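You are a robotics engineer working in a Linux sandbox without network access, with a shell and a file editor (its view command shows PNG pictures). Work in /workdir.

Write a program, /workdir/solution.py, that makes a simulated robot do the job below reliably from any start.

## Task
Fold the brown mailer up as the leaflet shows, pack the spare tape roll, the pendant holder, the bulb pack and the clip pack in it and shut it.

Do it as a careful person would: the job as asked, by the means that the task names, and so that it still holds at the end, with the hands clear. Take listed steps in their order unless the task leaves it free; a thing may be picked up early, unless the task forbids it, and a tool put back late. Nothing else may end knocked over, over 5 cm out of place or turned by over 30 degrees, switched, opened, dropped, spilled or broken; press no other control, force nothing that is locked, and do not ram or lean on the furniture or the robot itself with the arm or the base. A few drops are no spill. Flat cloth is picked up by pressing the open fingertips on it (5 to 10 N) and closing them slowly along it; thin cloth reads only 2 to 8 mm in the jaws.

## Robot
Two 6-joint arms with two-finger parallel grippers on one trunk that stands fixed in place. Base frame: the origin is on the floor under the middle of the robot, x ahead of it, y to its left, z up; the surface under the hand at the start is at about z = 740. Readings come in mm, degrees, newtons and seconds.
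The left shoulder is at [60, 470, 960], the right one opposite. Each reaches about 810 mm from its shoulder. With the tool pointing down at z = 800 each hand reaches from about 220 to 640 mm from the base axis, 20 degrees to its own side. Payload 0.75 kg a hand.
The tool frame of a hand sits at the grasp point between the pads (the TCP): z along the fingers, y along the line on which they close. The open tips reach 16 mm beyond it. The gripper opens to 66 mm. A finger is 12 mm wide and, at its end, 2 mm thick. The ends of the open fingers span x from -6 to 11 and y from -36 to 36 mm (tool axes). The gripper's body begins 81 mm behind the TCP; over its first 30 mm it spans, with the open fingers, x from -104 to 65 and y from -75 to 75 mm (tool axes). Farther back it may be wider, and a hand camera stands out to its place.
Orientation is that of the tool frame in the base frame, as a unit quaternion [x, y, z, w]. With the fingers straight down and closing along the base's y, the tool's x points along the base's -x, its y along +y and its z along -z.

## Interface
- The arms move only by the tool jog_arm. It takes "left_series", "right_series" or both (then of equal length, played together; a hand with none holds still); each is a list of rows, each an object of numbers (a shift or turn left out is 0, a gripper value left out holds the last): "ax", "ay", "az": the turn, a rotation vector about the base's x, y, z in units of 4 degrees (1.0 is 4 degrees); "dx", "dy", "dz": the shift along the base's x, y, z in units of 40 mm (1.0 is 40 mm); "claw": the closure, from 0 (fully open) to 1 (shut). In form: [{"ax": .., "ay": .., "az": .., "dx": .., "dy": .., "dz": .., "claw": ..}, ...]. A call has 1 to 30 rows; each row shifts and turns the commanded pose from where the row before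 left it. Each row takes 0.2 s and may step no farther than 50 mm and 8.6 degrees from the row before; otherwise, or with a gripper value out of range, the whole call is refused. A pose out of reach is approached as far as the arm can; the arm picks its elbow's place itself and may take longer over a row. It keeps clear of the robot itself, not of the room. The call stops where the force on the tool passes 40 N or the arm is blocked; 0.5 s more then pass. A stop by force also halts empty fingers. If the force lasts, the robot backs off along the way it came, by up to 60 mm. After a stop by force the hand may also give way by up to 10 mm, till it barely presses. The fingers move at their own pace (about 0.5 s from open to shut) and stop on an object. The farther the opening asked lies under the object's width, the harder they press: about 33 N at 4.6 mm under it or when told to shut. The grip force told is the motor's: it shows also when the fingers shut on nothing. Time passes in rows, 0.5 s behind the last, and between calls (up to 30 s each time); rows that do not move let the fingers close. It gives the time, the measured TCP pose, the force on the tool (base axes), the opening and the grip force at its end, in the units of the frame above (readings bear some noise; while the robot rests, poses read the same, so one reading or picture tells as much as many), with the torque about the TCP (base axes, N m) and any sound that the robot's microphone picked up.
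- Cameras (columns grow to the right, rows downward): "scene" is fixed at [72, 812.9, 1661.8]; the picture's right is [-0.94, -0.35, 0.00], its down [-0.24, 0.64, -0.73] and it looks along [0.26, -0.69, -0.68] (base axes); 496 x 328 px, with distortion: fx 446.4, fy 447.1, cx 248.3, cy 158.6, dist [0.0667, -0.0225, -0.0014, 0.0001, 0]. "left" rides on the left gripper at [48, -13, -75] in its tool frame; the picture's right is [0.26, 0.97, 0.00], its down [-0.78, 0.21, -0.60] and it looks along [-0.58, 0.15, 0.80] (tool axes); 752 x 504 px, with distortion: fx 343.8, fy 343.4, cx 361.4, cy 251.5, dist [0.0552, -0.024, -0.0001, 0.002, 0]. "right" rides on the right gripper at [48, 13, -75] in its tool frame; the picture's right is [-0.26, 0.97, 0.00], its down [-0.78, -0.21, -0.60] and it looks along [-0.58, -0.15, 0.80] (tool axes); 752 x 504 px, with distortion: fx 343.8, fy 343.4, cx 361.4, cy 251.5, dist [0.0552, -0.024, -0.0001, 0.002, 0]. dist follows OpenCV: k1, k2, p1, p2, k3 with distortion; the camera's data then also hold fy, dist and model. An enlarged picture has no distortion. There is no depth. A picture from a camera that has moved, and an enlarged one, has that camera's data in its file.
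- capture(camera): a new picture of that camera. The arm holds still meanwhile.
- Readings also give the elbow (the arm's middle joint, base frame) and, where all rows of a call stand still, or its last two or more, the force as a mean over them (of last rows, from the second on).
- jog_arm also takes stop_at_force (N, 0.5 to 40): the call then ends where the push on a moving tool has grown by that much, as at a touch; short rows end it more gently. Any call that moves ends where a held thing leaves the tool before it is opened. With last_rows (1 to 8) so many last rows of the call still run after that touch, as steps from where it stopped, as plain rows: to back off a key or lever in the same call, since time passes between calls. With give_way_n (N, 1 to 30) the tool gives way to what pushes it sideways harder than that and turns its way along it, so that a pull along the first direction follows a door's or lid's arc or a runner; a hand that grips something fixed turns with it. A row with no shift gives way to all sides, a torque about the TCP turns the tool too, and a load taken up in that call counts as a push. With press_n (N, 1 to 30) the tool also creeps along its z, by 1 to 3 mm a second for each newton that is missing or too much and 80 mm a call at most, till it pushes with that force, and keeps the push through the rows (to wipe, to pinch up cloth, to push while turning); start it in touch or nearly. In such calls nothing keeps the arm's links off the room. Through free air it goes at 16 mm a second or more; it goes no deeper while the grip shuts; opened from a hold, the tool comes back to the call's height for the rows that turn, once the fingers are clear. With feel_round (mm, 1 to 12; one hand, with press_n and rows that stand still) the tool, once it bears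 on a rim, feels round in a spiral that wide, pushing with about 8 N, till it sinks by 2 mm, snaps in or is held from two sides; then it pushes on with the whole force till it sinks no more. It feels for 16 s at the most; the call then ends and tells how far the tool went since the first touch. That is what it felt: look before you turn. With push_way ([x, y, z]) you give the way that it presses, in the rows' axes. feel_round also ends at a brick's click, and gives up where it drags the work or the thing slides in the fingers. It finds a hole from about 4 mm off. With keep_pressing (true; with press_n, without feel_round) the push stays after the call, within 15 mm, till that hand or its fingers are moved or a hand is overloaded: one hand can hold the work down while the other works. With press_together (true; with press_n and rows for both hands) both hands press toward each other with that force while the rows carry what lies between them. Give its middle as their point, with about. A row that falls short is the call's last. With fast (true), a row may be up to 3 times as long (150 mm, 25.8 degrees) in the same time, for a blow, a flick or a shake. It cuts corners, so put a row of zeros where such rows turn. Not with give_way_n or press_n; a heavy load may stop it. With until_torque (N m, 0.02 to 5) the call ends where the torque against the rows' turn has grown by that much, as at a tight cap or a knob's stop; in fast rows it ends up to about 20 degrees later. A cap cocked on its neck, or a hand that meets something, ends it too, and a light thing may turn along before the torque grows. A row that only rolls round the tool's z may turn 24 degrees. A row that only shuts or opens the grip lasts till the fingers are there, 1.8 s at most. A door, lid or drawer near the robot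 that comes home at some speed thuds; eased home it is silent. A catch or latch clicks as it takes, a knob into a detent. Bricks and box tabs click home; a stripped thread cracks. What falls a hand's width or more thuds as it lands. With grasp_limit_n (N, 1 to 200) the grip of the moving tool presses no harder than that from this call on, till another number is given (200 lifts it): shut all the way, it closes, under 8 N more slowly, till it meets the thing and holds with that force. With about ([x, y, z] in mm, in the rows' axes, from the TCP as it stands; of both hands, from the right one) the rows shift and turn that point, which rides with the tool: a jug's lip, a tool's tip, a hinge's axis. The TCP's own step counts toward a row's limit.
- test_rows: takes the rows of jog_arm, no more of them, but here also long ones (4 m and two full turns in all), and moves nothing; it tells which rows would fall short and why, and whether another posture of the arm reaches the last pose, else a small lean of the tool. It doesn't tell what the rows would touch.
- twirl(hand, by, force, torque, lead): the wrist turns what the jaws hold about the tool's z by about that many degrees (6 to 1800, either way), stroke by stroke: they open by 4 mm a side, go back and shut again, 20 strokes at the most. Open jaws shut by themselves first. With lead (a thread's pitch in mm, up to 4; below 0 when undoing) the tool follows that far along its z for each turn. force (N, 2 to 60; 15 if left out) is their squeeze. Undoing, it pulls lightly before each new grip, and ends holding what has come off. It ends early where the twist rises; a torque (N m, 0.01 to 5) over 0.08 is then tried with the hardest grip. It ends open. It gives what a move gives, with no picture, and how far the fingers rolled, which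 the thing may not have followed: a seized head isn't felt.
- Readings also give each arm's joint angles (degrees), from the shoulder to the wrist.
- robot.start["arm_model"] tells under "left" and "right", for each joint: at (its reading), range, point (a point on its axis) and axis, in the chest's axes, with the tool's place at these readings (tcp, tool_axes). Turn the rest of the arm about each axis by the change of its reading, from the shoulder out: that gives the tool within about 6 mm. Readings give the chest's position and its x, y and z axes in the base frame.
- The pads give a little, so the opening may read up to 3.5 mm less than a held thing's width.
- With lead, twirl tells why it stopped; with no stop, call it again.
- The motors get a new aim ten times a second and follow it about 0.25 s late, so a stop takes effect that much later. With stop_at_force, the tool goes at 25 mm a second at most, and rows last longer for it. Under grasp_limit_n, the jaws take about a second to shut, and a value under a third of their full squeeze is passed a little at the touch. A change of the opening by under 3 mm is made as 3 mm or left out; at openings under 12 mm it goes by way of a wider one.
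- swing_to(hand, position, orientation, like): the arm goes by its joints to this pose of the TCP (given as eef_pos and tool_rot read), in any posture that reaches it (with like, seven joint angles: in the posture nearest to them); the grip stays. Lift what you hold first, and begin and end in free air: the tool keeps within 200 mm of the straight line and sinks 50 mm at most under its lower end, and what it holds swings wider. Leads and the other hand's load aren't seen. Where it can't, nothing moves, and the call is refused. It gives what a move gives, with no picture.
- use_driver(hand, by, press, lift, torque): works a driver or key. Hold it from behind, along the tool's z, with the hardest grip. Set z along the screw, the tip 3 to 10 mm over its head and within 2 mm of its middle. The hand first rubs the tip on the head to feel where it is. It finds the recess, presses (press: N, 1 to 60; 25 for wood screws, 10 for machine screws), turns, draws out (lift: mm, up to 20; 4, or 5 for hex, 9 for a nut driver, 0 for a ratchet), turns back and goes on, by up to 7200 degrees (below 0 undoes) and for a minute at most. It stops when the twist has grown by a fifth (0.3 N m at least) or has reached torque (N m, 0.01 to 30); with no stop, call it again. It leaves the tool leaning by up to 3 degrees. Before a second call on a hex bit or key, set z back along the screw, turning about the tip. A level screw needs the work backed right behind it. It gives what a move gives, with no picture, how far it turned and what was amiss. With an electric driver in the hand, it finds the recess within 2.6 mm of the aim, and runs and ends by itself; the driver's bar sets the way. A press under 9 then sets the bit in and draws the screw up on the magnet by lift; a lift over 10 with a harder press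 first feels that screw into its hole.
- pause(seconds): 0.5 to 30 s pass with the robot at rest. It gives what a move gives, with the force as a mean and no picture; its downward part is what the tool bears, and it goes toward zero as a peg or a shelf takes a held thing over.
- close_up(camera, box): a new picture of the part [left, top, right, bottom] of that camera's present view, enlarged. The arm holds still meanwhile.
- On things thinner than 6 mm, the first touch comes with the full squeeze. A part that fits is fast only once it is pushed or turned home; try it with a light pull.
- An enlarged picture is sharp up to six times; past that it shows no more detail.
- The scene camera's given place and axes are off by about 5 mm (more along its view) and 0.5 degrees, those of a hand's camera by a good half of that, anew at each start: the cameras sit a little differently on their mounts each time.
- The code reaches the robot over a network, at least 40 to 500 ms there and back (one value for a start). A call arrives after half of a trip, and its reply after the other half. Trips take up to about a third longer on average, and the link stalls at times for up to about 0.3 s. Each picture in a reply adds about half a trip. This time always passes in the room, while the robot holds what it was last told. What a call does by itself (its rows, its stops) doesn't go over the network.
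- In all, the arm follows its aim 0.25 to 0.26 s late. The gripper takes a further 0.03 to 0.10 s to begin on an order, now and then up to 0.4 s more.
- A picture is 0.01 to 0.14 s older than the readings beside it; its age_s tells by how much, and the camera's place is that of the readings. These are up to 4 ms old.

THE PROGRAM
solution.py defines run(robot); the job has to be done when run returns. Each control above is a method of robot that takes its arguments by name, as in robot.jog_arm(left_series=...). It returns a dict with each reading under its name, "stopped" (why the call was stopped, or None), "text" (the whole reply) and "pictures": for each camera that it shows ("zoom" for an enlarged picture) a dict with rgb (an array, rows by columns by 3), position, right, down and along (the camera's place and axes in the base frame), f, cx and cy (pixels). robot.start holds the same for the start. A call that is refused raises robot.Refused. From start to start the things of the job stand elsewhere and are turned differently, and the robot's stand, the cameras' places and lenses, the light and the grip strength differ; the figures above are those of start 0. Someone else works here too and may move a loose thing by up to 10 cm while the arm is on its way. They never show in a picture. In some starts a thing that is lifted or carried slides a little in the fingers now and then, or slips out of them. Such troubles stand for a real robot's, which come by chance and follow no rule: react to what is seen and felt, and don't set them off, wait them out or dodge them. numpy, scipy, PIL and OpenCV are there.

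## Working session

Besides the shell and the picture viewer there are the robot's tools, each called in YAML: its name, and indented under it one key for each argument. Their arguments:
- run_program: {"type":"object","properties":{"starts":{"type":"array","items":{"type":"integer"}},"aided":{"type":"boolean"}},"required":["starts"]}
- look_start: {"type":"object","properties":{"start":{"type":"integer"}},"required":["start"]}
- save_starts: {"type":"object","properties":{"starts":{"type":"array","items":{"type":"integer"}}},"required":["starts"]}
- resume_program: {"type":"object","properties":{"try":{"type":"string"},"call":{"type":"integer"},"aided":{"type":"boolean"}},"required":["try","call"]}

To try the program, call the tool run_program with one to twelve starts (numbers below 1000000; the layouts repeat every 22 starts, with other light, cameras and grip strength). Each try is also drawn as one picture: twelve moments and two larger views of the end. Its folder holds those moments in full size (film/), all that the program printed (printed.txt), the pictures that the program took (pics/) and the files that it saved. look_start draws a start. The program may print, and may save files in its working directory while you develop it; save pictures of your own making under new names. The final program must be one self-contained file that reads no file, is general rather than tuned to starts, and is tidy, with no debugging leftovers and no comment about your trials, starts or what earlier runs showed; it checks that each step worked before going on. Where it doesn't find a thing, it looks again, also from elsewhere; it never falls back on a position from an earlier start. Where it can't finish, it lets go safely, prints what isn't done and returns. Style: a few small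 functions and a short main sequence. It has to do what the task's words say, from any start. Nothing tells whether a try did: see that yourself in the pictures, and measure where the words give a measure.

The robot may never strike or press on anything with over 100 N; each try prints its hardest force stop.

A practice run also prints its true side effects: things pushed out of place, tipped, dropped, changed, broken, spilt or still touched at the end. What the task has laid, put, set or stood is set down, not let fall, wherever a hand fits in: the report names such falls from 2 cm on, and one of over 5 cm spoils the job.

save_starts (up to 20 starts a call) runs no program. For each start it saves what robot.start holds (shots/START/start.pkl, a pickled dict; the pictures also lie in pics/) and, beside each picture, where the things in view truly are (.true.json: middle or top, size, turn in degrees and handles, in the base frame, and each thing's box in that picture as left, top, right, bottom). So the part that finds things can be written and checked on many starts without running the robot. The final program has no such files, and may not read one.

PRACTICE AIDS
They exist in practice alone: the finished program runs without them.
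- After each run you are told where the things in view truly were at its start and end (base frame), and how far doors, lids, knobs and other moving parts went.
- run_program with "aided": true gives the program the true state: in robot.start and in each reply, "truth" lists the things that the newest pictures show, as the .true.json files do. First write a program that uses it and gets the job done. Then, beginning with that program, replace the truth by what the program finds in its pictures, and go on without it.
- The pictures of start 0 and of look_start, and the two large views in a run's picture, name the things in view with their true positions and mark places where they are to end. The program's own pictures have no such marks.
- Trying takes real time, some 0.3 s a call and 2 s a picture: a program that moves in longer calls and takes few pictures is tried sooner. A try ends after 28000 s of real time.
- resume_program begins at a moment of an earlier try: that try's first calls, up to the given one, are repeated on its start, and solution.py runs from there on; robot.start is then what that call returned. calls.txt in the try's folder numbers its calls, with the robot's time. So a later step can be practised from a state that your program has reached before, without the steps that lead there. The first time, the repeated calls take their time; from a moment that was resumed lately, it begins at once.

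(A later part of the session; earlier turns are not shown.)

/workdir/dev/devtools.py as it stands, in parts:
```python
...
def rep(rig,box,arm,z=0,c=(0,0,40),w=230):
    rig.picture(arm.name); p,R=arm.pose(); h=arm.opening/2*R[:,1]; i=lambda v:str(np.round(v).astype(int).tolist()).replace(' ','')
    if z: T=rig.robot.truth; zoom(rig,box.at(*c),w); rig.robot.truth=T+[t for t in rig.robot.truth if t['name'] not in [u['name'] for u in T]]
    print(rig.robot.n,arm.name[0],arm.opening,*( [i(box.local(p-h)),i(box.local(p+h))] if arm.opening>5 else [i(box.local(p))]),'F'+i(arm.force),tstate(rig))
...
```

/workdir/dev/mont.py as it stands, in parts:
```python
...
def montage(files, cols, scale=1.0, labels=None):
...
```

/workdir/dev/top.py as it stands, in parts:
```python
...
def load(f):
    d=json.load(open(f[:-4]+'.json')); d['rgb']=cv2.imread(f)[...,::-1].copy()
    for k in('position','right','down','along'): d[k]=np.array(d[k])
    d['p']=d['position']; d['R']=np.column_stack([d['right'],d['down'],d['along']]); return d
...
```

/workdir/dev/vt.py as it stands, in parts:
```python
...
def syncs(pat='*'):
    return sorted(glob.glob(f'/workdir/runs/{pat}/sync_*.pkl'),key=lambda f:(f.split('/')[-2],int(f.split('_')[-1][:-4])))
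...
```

```bash
cd /workdir && for f in exp22 exp26 exp27 exp28 exp29 exp30 exp31 exp32 fake vt tt m lg; do echo "#### $f"; cat dev/$f.py; done; ls runs | tail -20; ls shots/0 shots/0/pics; nproc
```

```text
#### exp22
def main(robot):
    rig=Rig(robot); pose=tpose(robot.truth); box=rig.box=Mailer(pose); L,R=rig.arms
    park(rig,L,R)
    pic=rig.picture('scene'); m=match_outline(pic,pose,(8,6,4,3,3)); rig.scene=m['x']; rig.scenepic=rig.place(pic,'scene')
    for a in rig.arms:
        calibrate(rig,a,pose); park(rig,a)
    ckpt(rig,'cal')
    for name,arm,x in (('bulb pack',R,360),('clip pack',R,480),('tape roll',L,360),('pendant holder',L,480)):
        shift_item(rig,arm,name,titem(rig,name),np.array([x,480*arm.side,0.])); park(rig,arm)
    sync(rig,box); centre(rig,box,350); ckpt(rig,'flat')
    for a in rig.arms:
        pinch_up(rig,box,a,-8,215.4,180,50); sync(rig,box)
    ckpt(rig,'inner')
    fold_wall(rig,box,L,R,'back'); sync(rig,box); ckpt(rig,'back')
    centre(rig,box,382)
    fold_wall(rig,box,L,R,'front'); sync(rig,box); ckpt(rig,'front')
    for a,b in((L,R),(R,L)):
        pin(rig,box,b,-5,25,0,12,180)
        fold_ear(rig,box,a,'back'); fold_ear(rig,box,a,'front'); park(rig,a); unpin(rig,box,b); sync(rig,box); ckpt(rig,'ears'+a.name)
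    pin(rig,box,R,2,28,-60,30,180,14,20)
    scoop_side(rig,box,L); roll_side(rig,box,L); latch_side(rig,box,L); unpin(rig,box,R); park(rig,R); press_side(rig,box,L); sync(rig,box); ckpt(rig,'sideL')
    hold_side(rig,box,L)
    scoop_side(rig,box,R); roll_side(rig,box,R); latch_side(rig,box,R); 
    rig.grip([L],40,200); lift(rig,L); park(rig,L); press_side(rig,box,R); sync(rig,box); ckpt(rig,'sides')
    zoom(rig,box.at(0,0,40),200)
#### exp26
def main(robot):
    rig=restore(robot,'/workdir/runs/052_start13/ck_flat.pkl'); box=rig.box; L,R=rig.arms
    for a in rig.arms:
        pinch_up(rig,box,a,-8,215.4,180,36); sync(rig,box)
    ckpt(rig,'inner')
    fold_wall(rig,box,L,R,'back'); sync(rig,box); ckpt(rig,'back')
    centre(rig,box,382)
    fold_wall(rig,box,L,R,'front'); sync(rig,box); ckpt(rig,'front')
    for a,b in((L,R),(R,L)):
        pin(rig,box,b,-5,25,0,12,180)
        fold_ear(rig,box,a,'back'); fold_ear(rig,box,a,'front',135); park(rig,a); unpin(rig,box,b); sync(rig,box); ckpt(rig,'ears'+a.name)
    pin(rig,box,R,-1,25,-62,29,-140,14,0)
    scoop_side(rig,box,L); roll_side(rig,box,L); latch_side(rig,box,L); unpin(rig,box,R); park(rig,R); press_side(rig,box,L); sync(rig,box); ckpt(rig,'sideL')
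    hold_side(rig,box,L)
    scoop_side(rig,box,R); roll_side(rig,box,R); latch_side(rig,box,R); 
    rig.grip([L],40,200); lift(rig,L); park(rig,L); press_side(rig,box,R); sync(rig,box); ckpt(rig,'sides')
    zoom(rig,box.at(0,0,40),200)
#### exp27
def main(robot):
    rig=restore(robot,'/workdir/runs/055_start13/ck_front.pkl'); box=rig.box; L,R=rig.arms; box.angles.update(back=92,front=97)
    for a,b in((L,R),(R,L)):
        pin(rig,box,b,-5,25,0,12,180)
        fold_ear(rig,box,a,'back',160); fold_ear(rig,box,a,'front',135)
        if a is R: stand_wall(rig,box,a,'back'); stand_wall(rig,box,a,'front')
        park(rig,a); unpin(rig,box,b); sync(rig,box); ckpt(rig,'ears'+a.name)
    pin(rig,box,R,-1,25,-62,29,-140,14,0)
    scoop_side(rig,box,L); roll_side(rig,box,L); latch_side(rig,box,L); unpin(rig,box,R); park(rig,R); press_side(rig,box,L); sync(rig,box); ckpt(rig,'sideL')
    hold_side(rig,box,L)
    scoop_side(rig,box,R); roll_side(rig,box,R); latch_side(rig,box,R); 
    rig.grip([L],40,200); lift(rig,L); park(rig,L); press_side(rig,box,R); sync(rig,box); ckpt(rig,'sides')
    zoom(rig,box.at(0,0,40),200)
#### exp28
def main(robot):
    rig=restore(robot,'/workdir/runs/052_start13/ck_flat.pkl'); box=rig.box; L,R=rig.arms; sync(rig,box)
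    for a in rig.arms:
        pinch_up(rig,box,a,-8,215.4,180,36); sync(rig,box)
    ckpt(rig,'inner')
    fold_wall(rig,box,L,R,'back'); sync(rig,box); ckpt(rig,'back')
    centre(rig,box,382)
    fold_wall(rig,box,L,R,'front'); sync(rig,box); ckpt(rig,'front')
    for a,b in((L,R),(R,L)):
        pin(rig,box,b,-5,25,0,12,180)
        fold_ear(rig,box,a,'back',160); fold_ear(rig,box,a,'front',135)
        if a is R: stand_wall(rig,box,a,'back'); stand_wall(rig,box,a,'front')
        park(rig,a); unpin(rig,box,b); sync(rig,box); ckpt(rig,'ears'+a.name)
    pin(rig,box,R,-1,25,-62,29,-140,14,0)
    scoop_side(rig,box,L); roll_side(rig,box,L); latch_side(rig,box,L); unpin(rig,box,R); park(rig,R); press_side(rig,box,L); sync(rig,box); ckpt(rig,'sideL')
    hold_side(rig,box,L)
    scoop_side(rig,box,R); roll_side(rig,box,R); latch_side(rig,box,R); 
    rig.grip([L],40,200); lift(rig,L); park(rig,L); press_side(rig,box,R); sync(rig,box); ckpt(rig,'sides')
    zoom(rig,box.at(0,0,40),200)
#### exp29
def main(robot):
    rig=restore(robot,'/workdir/runs/050_start13/ck_sideL.pkl'); box=rig.box
    L,R=rig.arms
    for name,arm,x in (('bulb pack',R,360),('clip pack',R,480),('tape roll',L,360),('pendant holder',L,480)):
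        shift_item(rig,arm,name,titem(rig,name),np.array([x,480*arm.side,0.])); park(rig,arm)
    sync(rig,box)
    pinch_up(rig,box,R,-8,215.4,180,34); sync(rig,box)
    hold_side(rig,box,L)
    for low in (.5,1.2,0,2):
        try: scoop_side(rig,box,R,low)
        except Failed as e: print(e); lift(rig,R)
        sync(rig,box,R)
        if box.angles['outerR']>15: break
    rig.grip([R],10); p,Q,*_=side_pose(box,R,20,18,72,20,52,10); rig.swing(R,p+box.at(0,-30,30)-box.at(0,0,0),Q)
    roll_side(rig,box,R); latch_side(rig,box,R); 
    rig.grip([L],40,200); lift(rig,L); park(rig,L); press_side(rig,box,R); sync(rig,box); ckpt(rig,'sides')
    zoom(rig,box.at(0,0,40),200)
#### exp30
def main(robot):
    rig=restore(robot,'/workdir/runs/058_start13/ck_sides.pkl'); box=rig.box; L,R=rig.arms; sync(rig,box)
    for name,arm in (('tape roll',L),('pendant holder',L),('clip pack',R),('bulb pack',R)):
        pack_item(rig,box,arm,name,titem(rig,name)); park(rig,arm)
    sync(rig,box); ckpt(rig,'packed')
    for n in SLOTS: print(n,box.local(np.r_[titem(rig,n)[:2],0])[:2] if titem(rig,n) is not None else None)
    hold_lid(rig,box,R); fold_wing(rig,box,L); leave_lid(rig,R); fold_wing(rig,box,R); rig.call('pause',seconds=5); leave_lid(rig,R)
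    box.angles['wingR']=95
    fold_tuck(rig,box,R); leave_lid(rig,L); box.angles.update(wingL=95,tuck=58); sync(rig,box); ckpt(rig,'creased')
    pin_side(rig,box,L); shut_lid(rig,box,R); park(rig,R); unpin(rig,box,L,20); sync(rig,box)
#### exp31
def main(robot):
    rig=restore(robot,'/workdir/runs/059_start13/ck_packed.pkl'); box=rig.box; L,R=rig.arms
    hold_side(rig,box,L,38,(372,0,0)); sync(rig,box,R)
    fold_tuck(rig,box,R); leave_side(rig,L); sync(rig,box); ckpt(rig,'tuck')
    hold_lid(rig,box,R); fold_wing(rig,box,L); leave_lid(rig,R); fold_wing(rig,box,R); leave_lid(rig,L); leave_lid(rig,R)
    box.angles.update(wingL=100,wingR=100); sync(rig,box); ckpt(rig,'creased')
    pin_side(rig,box,L); rep(rig,box,L); shut_lid(rig,box,R); park(rig,R); unpin(rig,box,L,20); sync(rig,box); zoom(rig,box.at(0,0,40),200)
#### exp32
def main(robot):
    rig=restore(robot,'/workdir/runs/061_start13/ck_creased.pkl'); box=rig.box; L,R=rig.arms
    pin_side(rig,box,L); rep(rig,box,L); shut_lid(rig,box,R); park(rig,R); unpin(rig,box,L,20); sync(rig,box); rig.call('pause',seconds=30); zoom(rig,box.at(0,0,40),200); print(tstate(rig))
#### fake
"""dry run of solution.py: perfect arms, no pictures; reports table/platform/hand clearances"""
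import sys, runpy, numpy as np, pickle, traceback
from scipy.spatial import cKDTree
src=open('/workdir/solution.py').read(); G={'__name__':'sol'}; exec(compile(src,'solution.py','exec'),G)
def hull(op):
    P=[]
    for d in np.arange(10,96,10):
        w=6+22*min(d,70)/70; t=min(1.5+20.5*d/50,25)
        P+=[(x+2.9*(d<30),s*(op/2+t),d) for x in(-w,w) for s in(-1,1)]
    P+=[(x,y,d) for x in(-22,22) for y in np.linspace(-75,75,7) for d in(95,122)]
    P+=[(x,y,d) for x in(45,65) for y in(-30,0,30) for d in(85,105)]
    P+=[(x,y,d) for x in(-104,-70,-40) for y in(-22,22) for d in(125,165)]
    P+=[(x,y,d) for x in(-30,30) for y in(-30,30) for d in(150,185,216,245)]
    P=np.array(P,float); P[:,2]=16-P[:,2]; return P
def pts(a,q):
    p,R=a.true.fk(q[:6])[:2]; return p+hull(q[6] if len(q)>6 else a.width)@R.T
worst={}
import cv2
def samp(poly):
    poly=np.float32(poly); lo,hi=poly.min(0),poly.max(0)
    P=[(u,v,0) for u in np.linspace(lo[0],hi[0],int((hi[0]-lo[0])/8)+2) for v in np.linspace(lo[1],hi[1],int((hi[1]-lo[1])/8)+2) if cv2.pointPolygonTest(poly,(float(u),float(v)),True)>-.1]
    return np.array(P+[(*q,0) for q in poly])
SAMP={n:samp(p[3]) for n,p in G['PANELS'].items()}
def check(rig,qs):
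    P={a:pts(a,qs.get(a,a.q)) for a in rig.arms}
    fr=[f for f in traceback.extract_stack() if f.filename=='solution.py' and f.name not in ('move','swing','play','grip','settle')][:3]; key='/'.join(f'{f.name}:{f.lineno}' for f in fr)
    out={'hands':cKDTree(P[rig.left]).query(P[rig.right])[0].min()-25}
    for a in qs:
        out['table'+a.name[0]]=P[a][:,2].min()-742; out['platform'+a.name[0]]=np.maximum(188-P[a][:,0],-1e9).__neg__().clip(None,1e9).__array__()[P[a][:,2]<843].min() if (P[a][:,2]<843).any() else 99
    box=getattr(rig,'box',None)
    if box is not None:
        F=box.frames()
        for a in qs:
            p,R=a.true.fk(qs[a][:6])[:2]; op=qs[a][6]/2 if len(qs[a])>6 else a.width/2
            for n,S in SAMP.items():
                T=((S@F[n][0].T+F[n][1])-p)@R; T[:,2]=16-T[:,2]; T[:,1]=abs(T[:,1])
                for part,lo,hi in (('rail',(-22,-1e3,95),(22,75,122)),('cam',(20,-1e3,82),(65,30,108)),('dummy',(-104,-1e3,125),(-20,22,165)),('body',(-30,-1e3,122),(30,30,245)),('finger',(-24,op,50),(24,op+24,95))):
                    d=np.maximum(np.array(lo)-T,T-np.array(hi)).max(1).min()-4
                    if d<0: out[a.name[0]+part+'-'+n]=d
    for k,v in out.items():
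        if v<0: worst[(key,k)]=min(worst.get((key,k),0),round(v))
Rig=G['Rig']
def play(rig,cmds,**o):
    n=max(len(c) for c in cmds.values()); rig.robot.n+=1; rig.robot.rows+=n
    for k in range(n):
        check(rig,{a:c[min(k,len(c)-1)] for a,c in cmds.items()})
    for a,c in cmds.items(): a.cmd=c[-1]; a.q=a.goal.copy(); a.opening=62. if o.get('grasp_limit_n',200)<20 else a.width
def swing(rig,arm,p,R,flip=False):
    q=arm.solve(p,R,arm.nominal.posture(p-R@G['TIP'],R,flip)); rig.robot.n+=1
    if '-q' in sys.argv: print('swing',arm.name,np.round(q))
    arm.q=arm.goal=q; arm.cmd=np.r_[q,arm.width]; check(rig,{arm:q})
def commands(a,path,relax):
    a.goal=path[-1][:6]; a.push=path[-1][6:9]; a.width=path[-1][9]; return [np.r_[p[:6],p[9]] for p in path]
G['Arm'].commands=commands
Rig.clicks=property(lambda s:s.robot.n); Rig.call=lambda *a,**k:{}; Rig.play=play; Rig.swing=swing; Rig.picture=lambda *a,**k:None
for k in('rep','sync','zoom','ckpt','shot','tab'): G[k]=lambda *a,**k:None
G['match_outline']=lambda *a:{'x':np.zeros(6)}; G['calibrate']=lambda *a:None; Rig.place=lambda *a:None; G['tpose']=lambda *a:np.array([342,-2,11.]); G['titem']=lambda rig,n:np.array([360 if n[0] in 'tb' else 485,-480 if 'pack' in n else 480,0.])
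G['tstate']=lambda *a:''; G['tangle']=lambda *a:0
class Rb:
    n=0;rows=0;start=pickle.load(open('/workdir/shots/13/start.pkl','rb')); truth=[]
    class Refused(Exception): pass
    def pause(s,**k): return {}
rb=Rb()
try: G['main'](rb)
except Exception: print([f'{f.name}:{f.lineno}' for f in traceback.extract_tb(sys.exc_info()[2])][1:],traceback.format_exc().splitlines()[-1])
print('dry ok, rows',rb.rows); by={}
for (k,w),v in worst.items(): by.setdefault(k,[]).append(f'{w}{v}')
for k,v in by.items(): print(' ',k,*v)
#### vt
"""vision test helpers"""
import sys,glob,pickle,time,numpy as np,cv2
G={'__name__':'sol'}
for f in ('base','arm','model','cal','steps','lid')+tuple(x for x in ('track',) if glob.glob(f'/workdir/dev/{x}.py')):
    exec(compile(open(f'/workdir/dev/{f}.py').read(),f+'.py','exec'),G)
globals().update({k:v for k,v in G.items() if not k.startswith('__')})
def syncs(pat='*'):
    return sorted(glob.glob(f'/workdir/runs/{pat}/sync_*.pkl'),key=lambda f:(f.split('/')[-2],int(f.split('_')[-1][:-4])))
def overlay(pic,box,col=(0,255,255),im=None,sc=1):
    im=cv2.resize(pic['rgb'][...,::-1],None,fx=sc,fy=sc) if im is None else im; F=box.frames()
    for n,p in PANELS.items():
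        P=np.c_[np.array(p[3]),np.zeros(len(p[3]))]@F[n][0].T+F[n][1]
        cv2.polylines(im,[np.int32(((project(pic,P)+.5)*sc-.5)*16)],True,col,1,cv2.LINE_AA,4)
    return im
def mk(d):
    b=Mailer(d['pose']); b.angles.update(d['angles']); return b
#### tt
import sys; sys.path.insert(0,'/workdir/dev')
from vt import *
rng=np.random.default_rng(int(sys.argv[2]) if len(sys.argv)>2 else 0)
for f in syncs(sys.argv[1]):
    d=pickle.load(open(f,'rb')); tr=mk(d); pics=[prepare(p) for p in d['pics']]
    if 'hand' not in sys.argv and len(pics)<1: continue
    b=tr.moved(rng.normal(size=3)*[10,10,4]); A=tr.angles; R={}
    if A['back']>30 and A['outerL']<45: R['back']=(0,105)
    if A['front']>30 and A['outerL']<45: R['front']=(0,105)
    if A['outerL']<45 and A['front']>30: R.update({e:(-60,100) for e in('bearL','bearR','fearL','fearR')})
    if A['back']<30: R.update(innerL=(0,30),innerR=(0,30),bearL=(0,30))
    if A['outerR']>45 : R.update(lid=(-10,95),tuck=(0,120),wingL=(0,120),wingR=(0,120))
    for k in R: b.angles[k]+=rng.normal()*(4 if k in('back','front','lid') else 12)
    t=time.time(); n=track(b,pics,**R)
    print(f[14:17],f.split('_')[-1][:-4],len(pics),n,'%.1fs'%(time.time()-t),np.round(b.pose-tr.pose,1),' '.join(f"{k}{A[k]:.0f}{'' if k in d['seen'] else '?'}>{b.angles[k]:.0f}" for k in A if abs(A[k]-b.angles[k])>2.5))
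#### m
import sys,glob,cv2; sys.path.insert(0,'/workdir/dev')
from mont import montage
run=glob.glob(f'/workdir/runs/{sys.argv[1]}_*')[0]; cols=int(sys.argv[2]); sc=float(sys.argv[3])
fs=sorted(glob.glob(run+'/pics/*.png')); sel=sys.argv[4:]
if sel==['z']: fs=[f for f in fs if 'zoom' in f]
elif sel: fs=[f for f in fs if str(int(f.split('/')[-1].split('_')[0])) in sel]
cv2.imwrite('/workdir/v/a.png',montage(fs,cols,sc,[f.split('/')[-1][:-4] for f in fs]))
#### lg
import sys,glob,pickle,numpy as np
run=glob.glob(f'/workdir/runs/{sys.argv[1]}_*')[0]; a,b=int(sys.argv[2]),int(sys.argv[3]); h=sys.argv[4] if len(sys.argv)>4 else 'left'
for n,k,arg,o in pickle.load(open(run+'/log.pkl','rb')):
    if a<=n<=b and h+'_opening' in o:
        r=arg.get(h+'_series',[])
        print(n,k[:3],len(r),arg.get('grasp_limit_n',''),'t%.1f'%o['time_s'],o[h+'_eef_pos'],'op',o[h+'_opening'],'g',o[h+'_grasp_force'],'F',o[h+'_force'],'T',o[h+'_wrist_torque'])
044_start13
045_start13
046_start13
047_start13
048_start13
049_start13
050_start13
051_start13
052_start13
053_start13
054_start13
055_start13
056_start13
057_start13
058_start13
059_start13
060_start13
061_start13
062_start13
063_start13
shots/0:
pics
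start.pkl

shots/0/pics:
000_left.json
000_left.png
000_left.true.json
000_right.json
000_right.png
000_right.true.json
000_scene.json
000_scene.png
000_scene.true.json
2
```

View /workdir/start0/pics/000_scene.png

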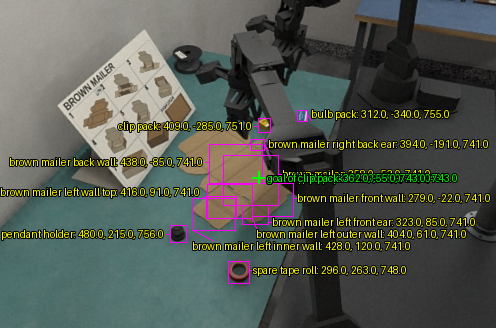

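```bash
cd /workdir && ls -ld --time-style=full-iso runs/* | awk '{print $7,$9}' | cut -c1-8,19- | head -70 | column -c 200; python3 - <<'E'
import json,pickle
d=pickle.load(open('shots/3/start.pkl','rb'))
print(d.keys()); print({k:(v if k!='rgb' else v.shape) for k,v in d['pictures']['left'].items()})
for t in json.load(open('shots/3/pics/000_scene.true.json'))['things']:
    if 'mailer ' not in t['name']: print(t)
E
```

```text
dict_keys(['stopped', 'text', 'time_s', 'left_eef_pos', 'left_tool_rot', 'left_force', 'left_wrist_torque', 'left_opening', 'left_grasp_force', 'left_joint angles', 'left_elbow', 'right_eef_pos', 'right_tool_rot', 'right_force', 'right_wrist_torque', 'right_opening', 'right_grasp_force', 'right_joint angles', 'right_elbow', 'chest position', 'chest axes', 'pictures', 'arm_model'])
{'position': array([ 297.3,   67.8, 1079.9]), 'right': array([-0.255 ,  0.9668,  0.0133]), 'down': array([0.7814, 0.1978, 0.5919]), 'along': array([ 0.5697,  0.1614, -0.8059]), 'f': 343.8, 'cx': 361.4, 'cy': 251.5, 'fy': 343.4, 'dist': array([ 0.0552, -0.024 , -0.0001,  0.002 ,  0.    ]), 'model': 'radial', 'age_s': 0.041, 'rgb': (504, 752, 3)}
{'name': 'brown mailer', 'centre': [339.0, -46.0, 741.0], 'size': [186.0, 113.0, 3.0], 'yaw': -110.0, 'tilt': 0, 'foot_top_z': [740.0, 743.0], 'box': [243, 145, 337, 211]}
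{'name': 'spare tape roll', 'centre': [300.0, 248.0, 748.0], 'size': [49.0, 49.0, 17.0], 'yaw': 7.0, 'tilt': 0, 'foot_top_z': [740.0, 757.0], 'box': [241, 271, 270, 301]}
{'name': 'pendant holder', 'centre': [429.0, 298.0, 756.0], 'size': [38.0, 38.0, 32.0], 'yaw': -126.0, 'tilt': 0, 'foot_top_z': [740.0, 772.0], 'box': [164, 270, 186, 296]}
{'name': 'bulb pack', 'centre': [290.0, -326.0, 755.0], 'size': [56.0, 30.0, 30.0], 'yaw': -65.0, 'tilt': 0, 'foot_top_z': [740.0, 770.0]}
{'name': 'clip pack', 'centre': [435.0, -323.0, 751.0], 'size': [50.0, 36.0, 22.0], 'yaw': -53.0, 'tilt': 0, 'foot_top_z': [740.0, 762.0], 'box': [285, 92, 301, 110]}bash: column: command not found
```

```bash
cd /workdir && cat dev/mont.py && python3 - <<'E'
import sys; sys.path.insert(0,'dev')
from mont import montage
import cv2
fs=[f'shots/{i}/pics/000_scene.png' for i in range(12)]
cv2.imwrite('v/a.png',montage(fs,4,0.8,[str(i) for i in range(12)]))
E
```

```text
import sys, cv2, numpy as np
def montage(files, cols, scale=1.0, labels=None):
    ims=[cv2.imread(f) if isinstance(f,str) else f for f in files]
    h=max(i.shape[0] for i in ims); w=max(i.shape[1] for i in ims)
    rows=(len(ims)+cols-1)//cols
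    out=np.zeros((rows*h,cols*w,3),np.uint8)
    for k,i in enumerate(ims):
        i=i.copy()
        if labels: cv2.putText(i,str(labels[k]),(5,25),0,0.8,(0,255,255),2)
        out[k//cols*h:k//cols*h+i.shape[0],k%cols*w:k%cols*w+i.shape[1]]=i
    if scale!=1: out=cv2.resize(out,None,fx=scale,fy=scale,interpolation=cv2.INTER_AREA if scale<1 else cv2.INTER_CUBIC)
    return out
```

View /workdir/v/a.png

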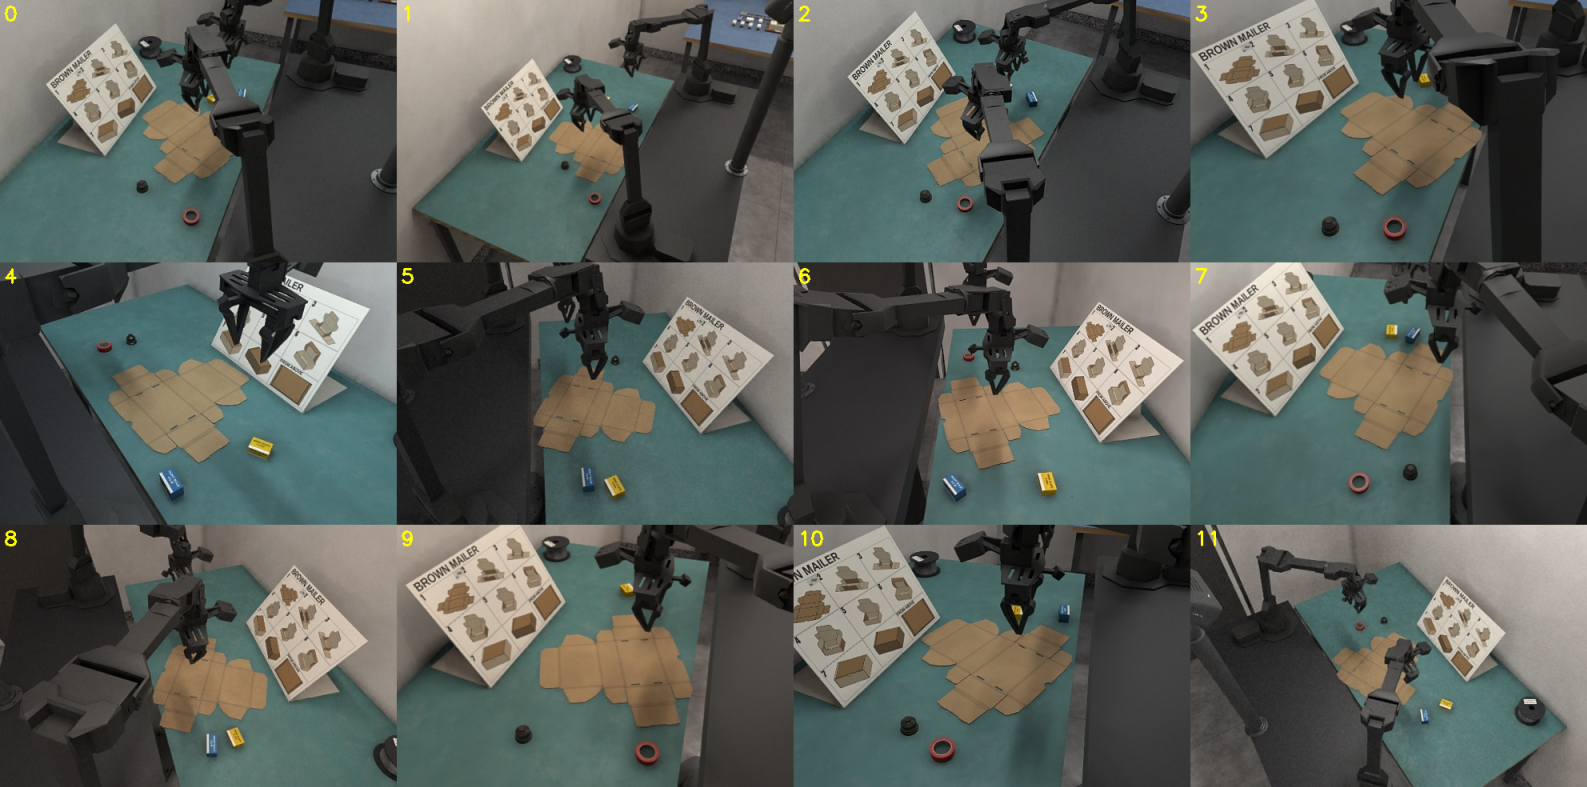

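```bash
cd /workdir && for d in runs/*; do echo -n "$(basename $d | sed s/_start/:/) $(date -r $d +%H:%M:%S)  "; done; echo; tail -2 runs/052_start13/calls.txt | cut -c1-200; tail -1 runs/058_start13/calls.txt | cut -c1-200;  tail -1 runs/063_start13/calls.txt | cut -c1-200; python3 - <<'E'
import pickle,glob
for r in ('052','055','058','059','061','063'):
    L=pickle.load(open(glob.glob(f'/workdir/runs/{r}_*')[0]+'/log.pkl','rb')); T=[o['time_s'] for n,k,a,o in L if 'time_s' in o]
    from collections import Counter
    print(r,L[0][0],L[-1][0],T[0],T[-1],Counter(k for n,k,a,o in L))
E
```

```text
003:4 09:28:45  004:4 09:29:43  005:4 09:31:00  006:12 09:32:49  006:21 09:32:47  007:12 09:36:27  007:21 09:36:06  008:4 09:37:40  009:13 09:41:28  010:13 09:43:01  011:13 09:44:29  012:13 09:45:45  013:13 09:48:19  014:13 09:49:55  015:13 09:52:47  016:13 09:57:12  017:13 09:58:25  018:13 10:05:42  019:13 10:08:09  020:13 10:09:34  021:13 10:10:32  022:13 10:13:17  023:13 10:16:18  024:13 10:22:36  025:13 10:25:05  026:13 10:28:26  027:13 10:31:23  028:13 10:33:15  029:13 10:36:22  030:13 11:09:13  031:13 11:13:12  032:13 11:18:39  033:13 11:22:57  034:13 11:29:46  035:13 11:34:50  036:13 11:46:32  037:13 11:54:09  038:13 12:03:30  039:13 12:09:18  040:13 12:26:24  041:13 13:04:18  042:13 13:18:31  043:13 13:32:43  044:13 13:37:47  045:13 13:39:37  046:13 13:41:18  047:13 13:43:19  048:13 14:23:43  049:13 14:26:37  050:13 15:17:20  051:13 15:31:54  052:13 15:41:27  053:13 15:53:39  054:13 16:10:01  055:13 16:25:40  056:13 16:42:00  057:13 17:21:11  058:13 17:35:30  059:13 17:59:21  060:13 18:37:17  061:13 18:47:03  062:13 18:52:33  063:13 18:57:18  
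265 404.3 s jog_arm
266 405.6 s jog_arm
620 899.2 s close_up
832 1231.7 s close_up
052 1 266 1.8 405.6 Counter({'jog_arm': 151, 'swing_to': 65, 'capture': 49, 'pause': 1})
055 122 569 175.6 822.2 Counter({'jog_arm': 304, 'swing_to': 72, 'capture': 65, 'pause': 5, 'close_up': 2})
058 401 620 584.7 898.9 Counter({'jog_arm': 134, 'capture': 40, 'swing_to': 37, 'close_up': 6, 'pause': 3})
059 620 793 899.7 1153.0 Counter({'jog_arm': 95, 'capture': 43, 'swing_to': 31, 'close_up': 4, 'pause': 1})
061 709 811 1041.5 1178.7 Counter({'jog_arm': 63, 'capture': 19, 'swing_to': 17, 'close_up': 4})
063 791 832 1151.8 1231.5 Counter({'jog_arm': 21, 'capture': 9, 'swing_to': 7, 'close_up': 4, 'pause': 1})
```

```bash
cd /workdir && python3 - <<'E'
import sys; sys.path.insert(0,'dev')
from vt import *
from mont import montage
ims=[]
for f in syncs('052*')[:2]+syncs('059*')[:2]:
    d=pickle.load(open(f,'rb'))
    ims+=[p['rgb'][...,::-1].copy() for p in d['pics']]
cv2.imwrite('v/a.png',montage(ims[:6],2,0.9,list(range(6))))
E
```

```text
(no output)
```

View /workdir/v/a.png

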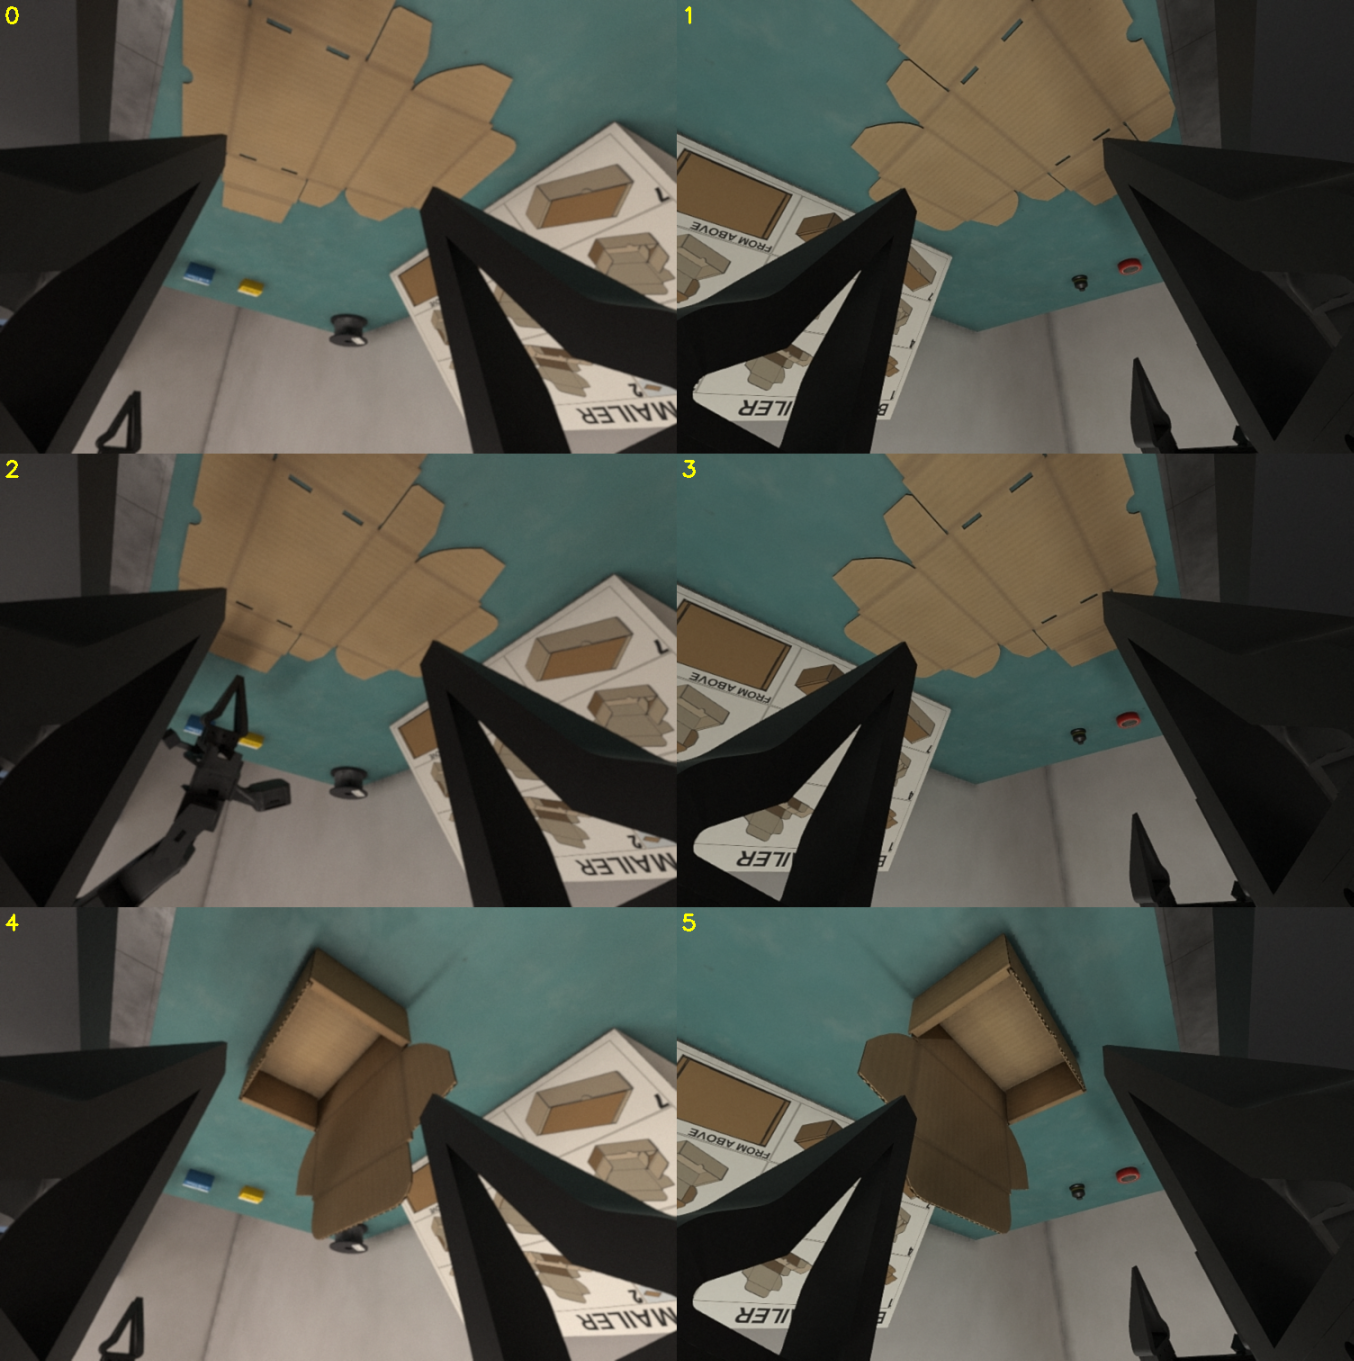

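```bash
cd /workdir && python3 - <<'E'
import pickle,glob,json,numpy as np
L=pickle.load(open('runs/063_start13/log.pkl','rb'))
for n,k,a,o in L[8:22]:
    print(n,k,[(t['name'][13:],t['now']) for t in o.get('truth',[]) if t['name'][13:] in('lid','tuck flap')], 'truth' in o)
import sys; sys.path.insert(0,'dev')
from vt import *
from mont import montage
ims=[]
for s in (0,4,5,7,9,11,14,17):
    d=pickle.load(open(f'shots/{s}/start.pkl','rb'))
    for cam in('scene',):
        for t in json.load(open(f'shots/{s}/pics/000_{cam}.true.json'))['things']:
            if 'mailer' not in t['name'] and 'box' in t:
                l,tp,r,b=t['box']; c=((l+r)//2,(tp+b)//2); im=cv2.getRectSubPix(d['pictures'][cam]['rgb'][...,::-1].copy(),(48,48),c); ims.append(cv2.resize(im,None,fx=3,fy=3,interpolation=cv2.INTER_CUBIC))
cv2.imwrite('v/a.png',montage(ims,10))
E
ls runs/059_start13/pics | head -30 | tr '\n' ' '
```

```text
799 jog_arm [('lid', -1.3), ('tuck flap', 59.2)] True
800 swing_to [('tuck flap', 59.2), ('lid', -1.3)] True
801 jog_arm [('tuck flap', 59.2), ('lid', -1.3)] True
802 jog_arm [('tuck flap', 59.2), ('lid', -1.3)] True
803 jog_arm [('tuck flap', 59.2), ('lid', -1.3)] True
804 jog_arm [('tuck flap', 59.2), ('lid', -1.3)] True
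805 jog_arm [('tuck flap', 59.2), ('lid', -1.3)] True
806 jog_arm [('tuck flap', 59.3), ('lid', 47.0)] True
807 capture [('tuck flap', 59.3), ('lid', 47.2)] True
808 jog_arm [('tuck flap', 71.3), ('lid', 48.7)] True
809 capture [('tuck flap', 71.6), ('lid', 49.0)] True
810 jog_arm [('tuck flap', 115.9), ('lid', 56.3)] True
811 capture [('tuck flap', 115.9), ('lid', 56.3)] True
812 close_up [('tuck flap', 115.9), ('lid', 56.3)] True
685_scene.json 685_scene.png 688_left.json 688_left.png 691_right.json 691_right.png 694_scene.json 694_scene.png 695_scene.json 695_scene.png 708_left.json 708_left.png 712_scene.json 712_scene.png 725_left.json 725_left.png 729_scene.json 729_scene.png 730_left.json 730_left.png 731_right.json 731_right.png 743_right.json 743_right.png 747_scene.json 747_scene.png 748_left.json 748_left.png 749_right.json 749_right.png 
```

View /workdir/v/a.png

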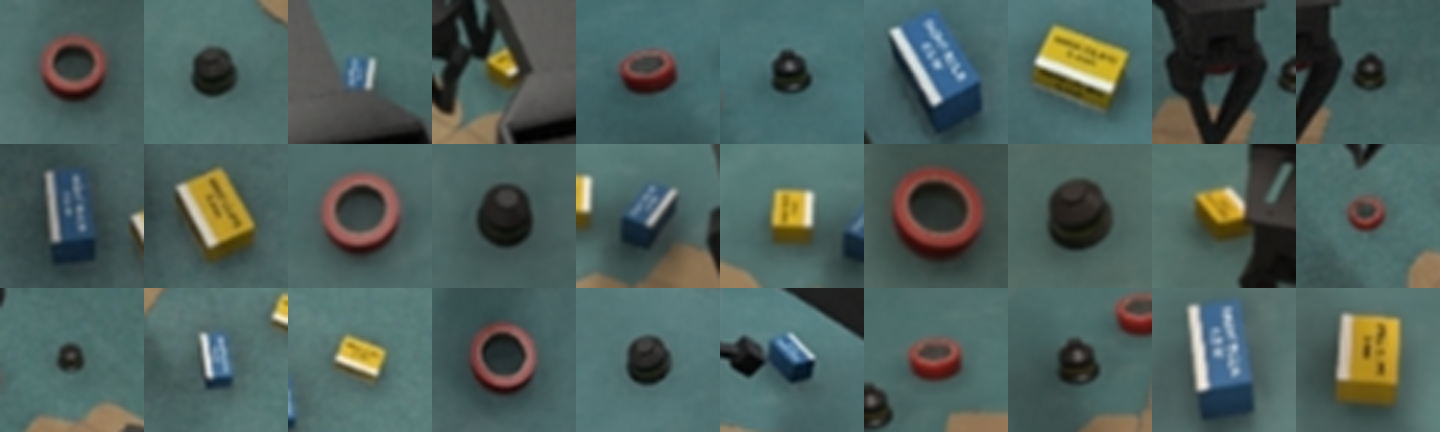

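```bash
cd /workdir
python3 - <<'E'
import pickle,glob,json,numpy as np,cv2
import sys; sys.path.insert(0,'dev')
from mont import montage
ims=[]; S={}
for s in range(22):
    d=pickle.load(open(f'shots/{s}/start.pkl','rb'))
    for cam in('left','right','scene'):
        rgb=d['pictures'][cam]['rgb']; f=rgb.astype(float)
        m=(f[...,1]>1.2*f[...,0])&(f[...,1]>40); S.setdefault('table',[]).append(np.median(f[m],0))
        for t in json.load(open(f'shots/{s}/pics/000_{cam}.true.json'))['things']:
            if 'mailer' not in t['name'] and 'box' in t and cam!='scene':
                l,tp,r,b=t['box']; c=((l+r)//2,(tp+b)//2); im=cv2.getRectSubPix(rgb[...,::-1].copy(),(96,96),c); ims.append(cv2.resize(im,None,fx=1.5,fy=1.5,interpolation=cv2.INTER_CUBIC))
T=np.array(S['table']); print(len(ims)); print(np.percentile(T,[0,10,50,90,100],axis=0)); print(np.percentile(T/T[:,1:2],[0,10,50,90,100],axis=0).round(2))
cv2.imwrite('v/a.png',montage(ims[:50],10))
E
```

```text
89
[[ 63.   89.   85. ]
 [ 69.   98.   94.5]
 [ 78.  109.5 107. ]
 [ 87.  120.  116. ]
 [107.  149.  143. ]]
[[0.67 1.   0.93]
 [0.68 1.   0.94]
 [0.71 1.   0.97]
 [0.74 1.   1.  ]
 [0.76 1.   1.04]]
```

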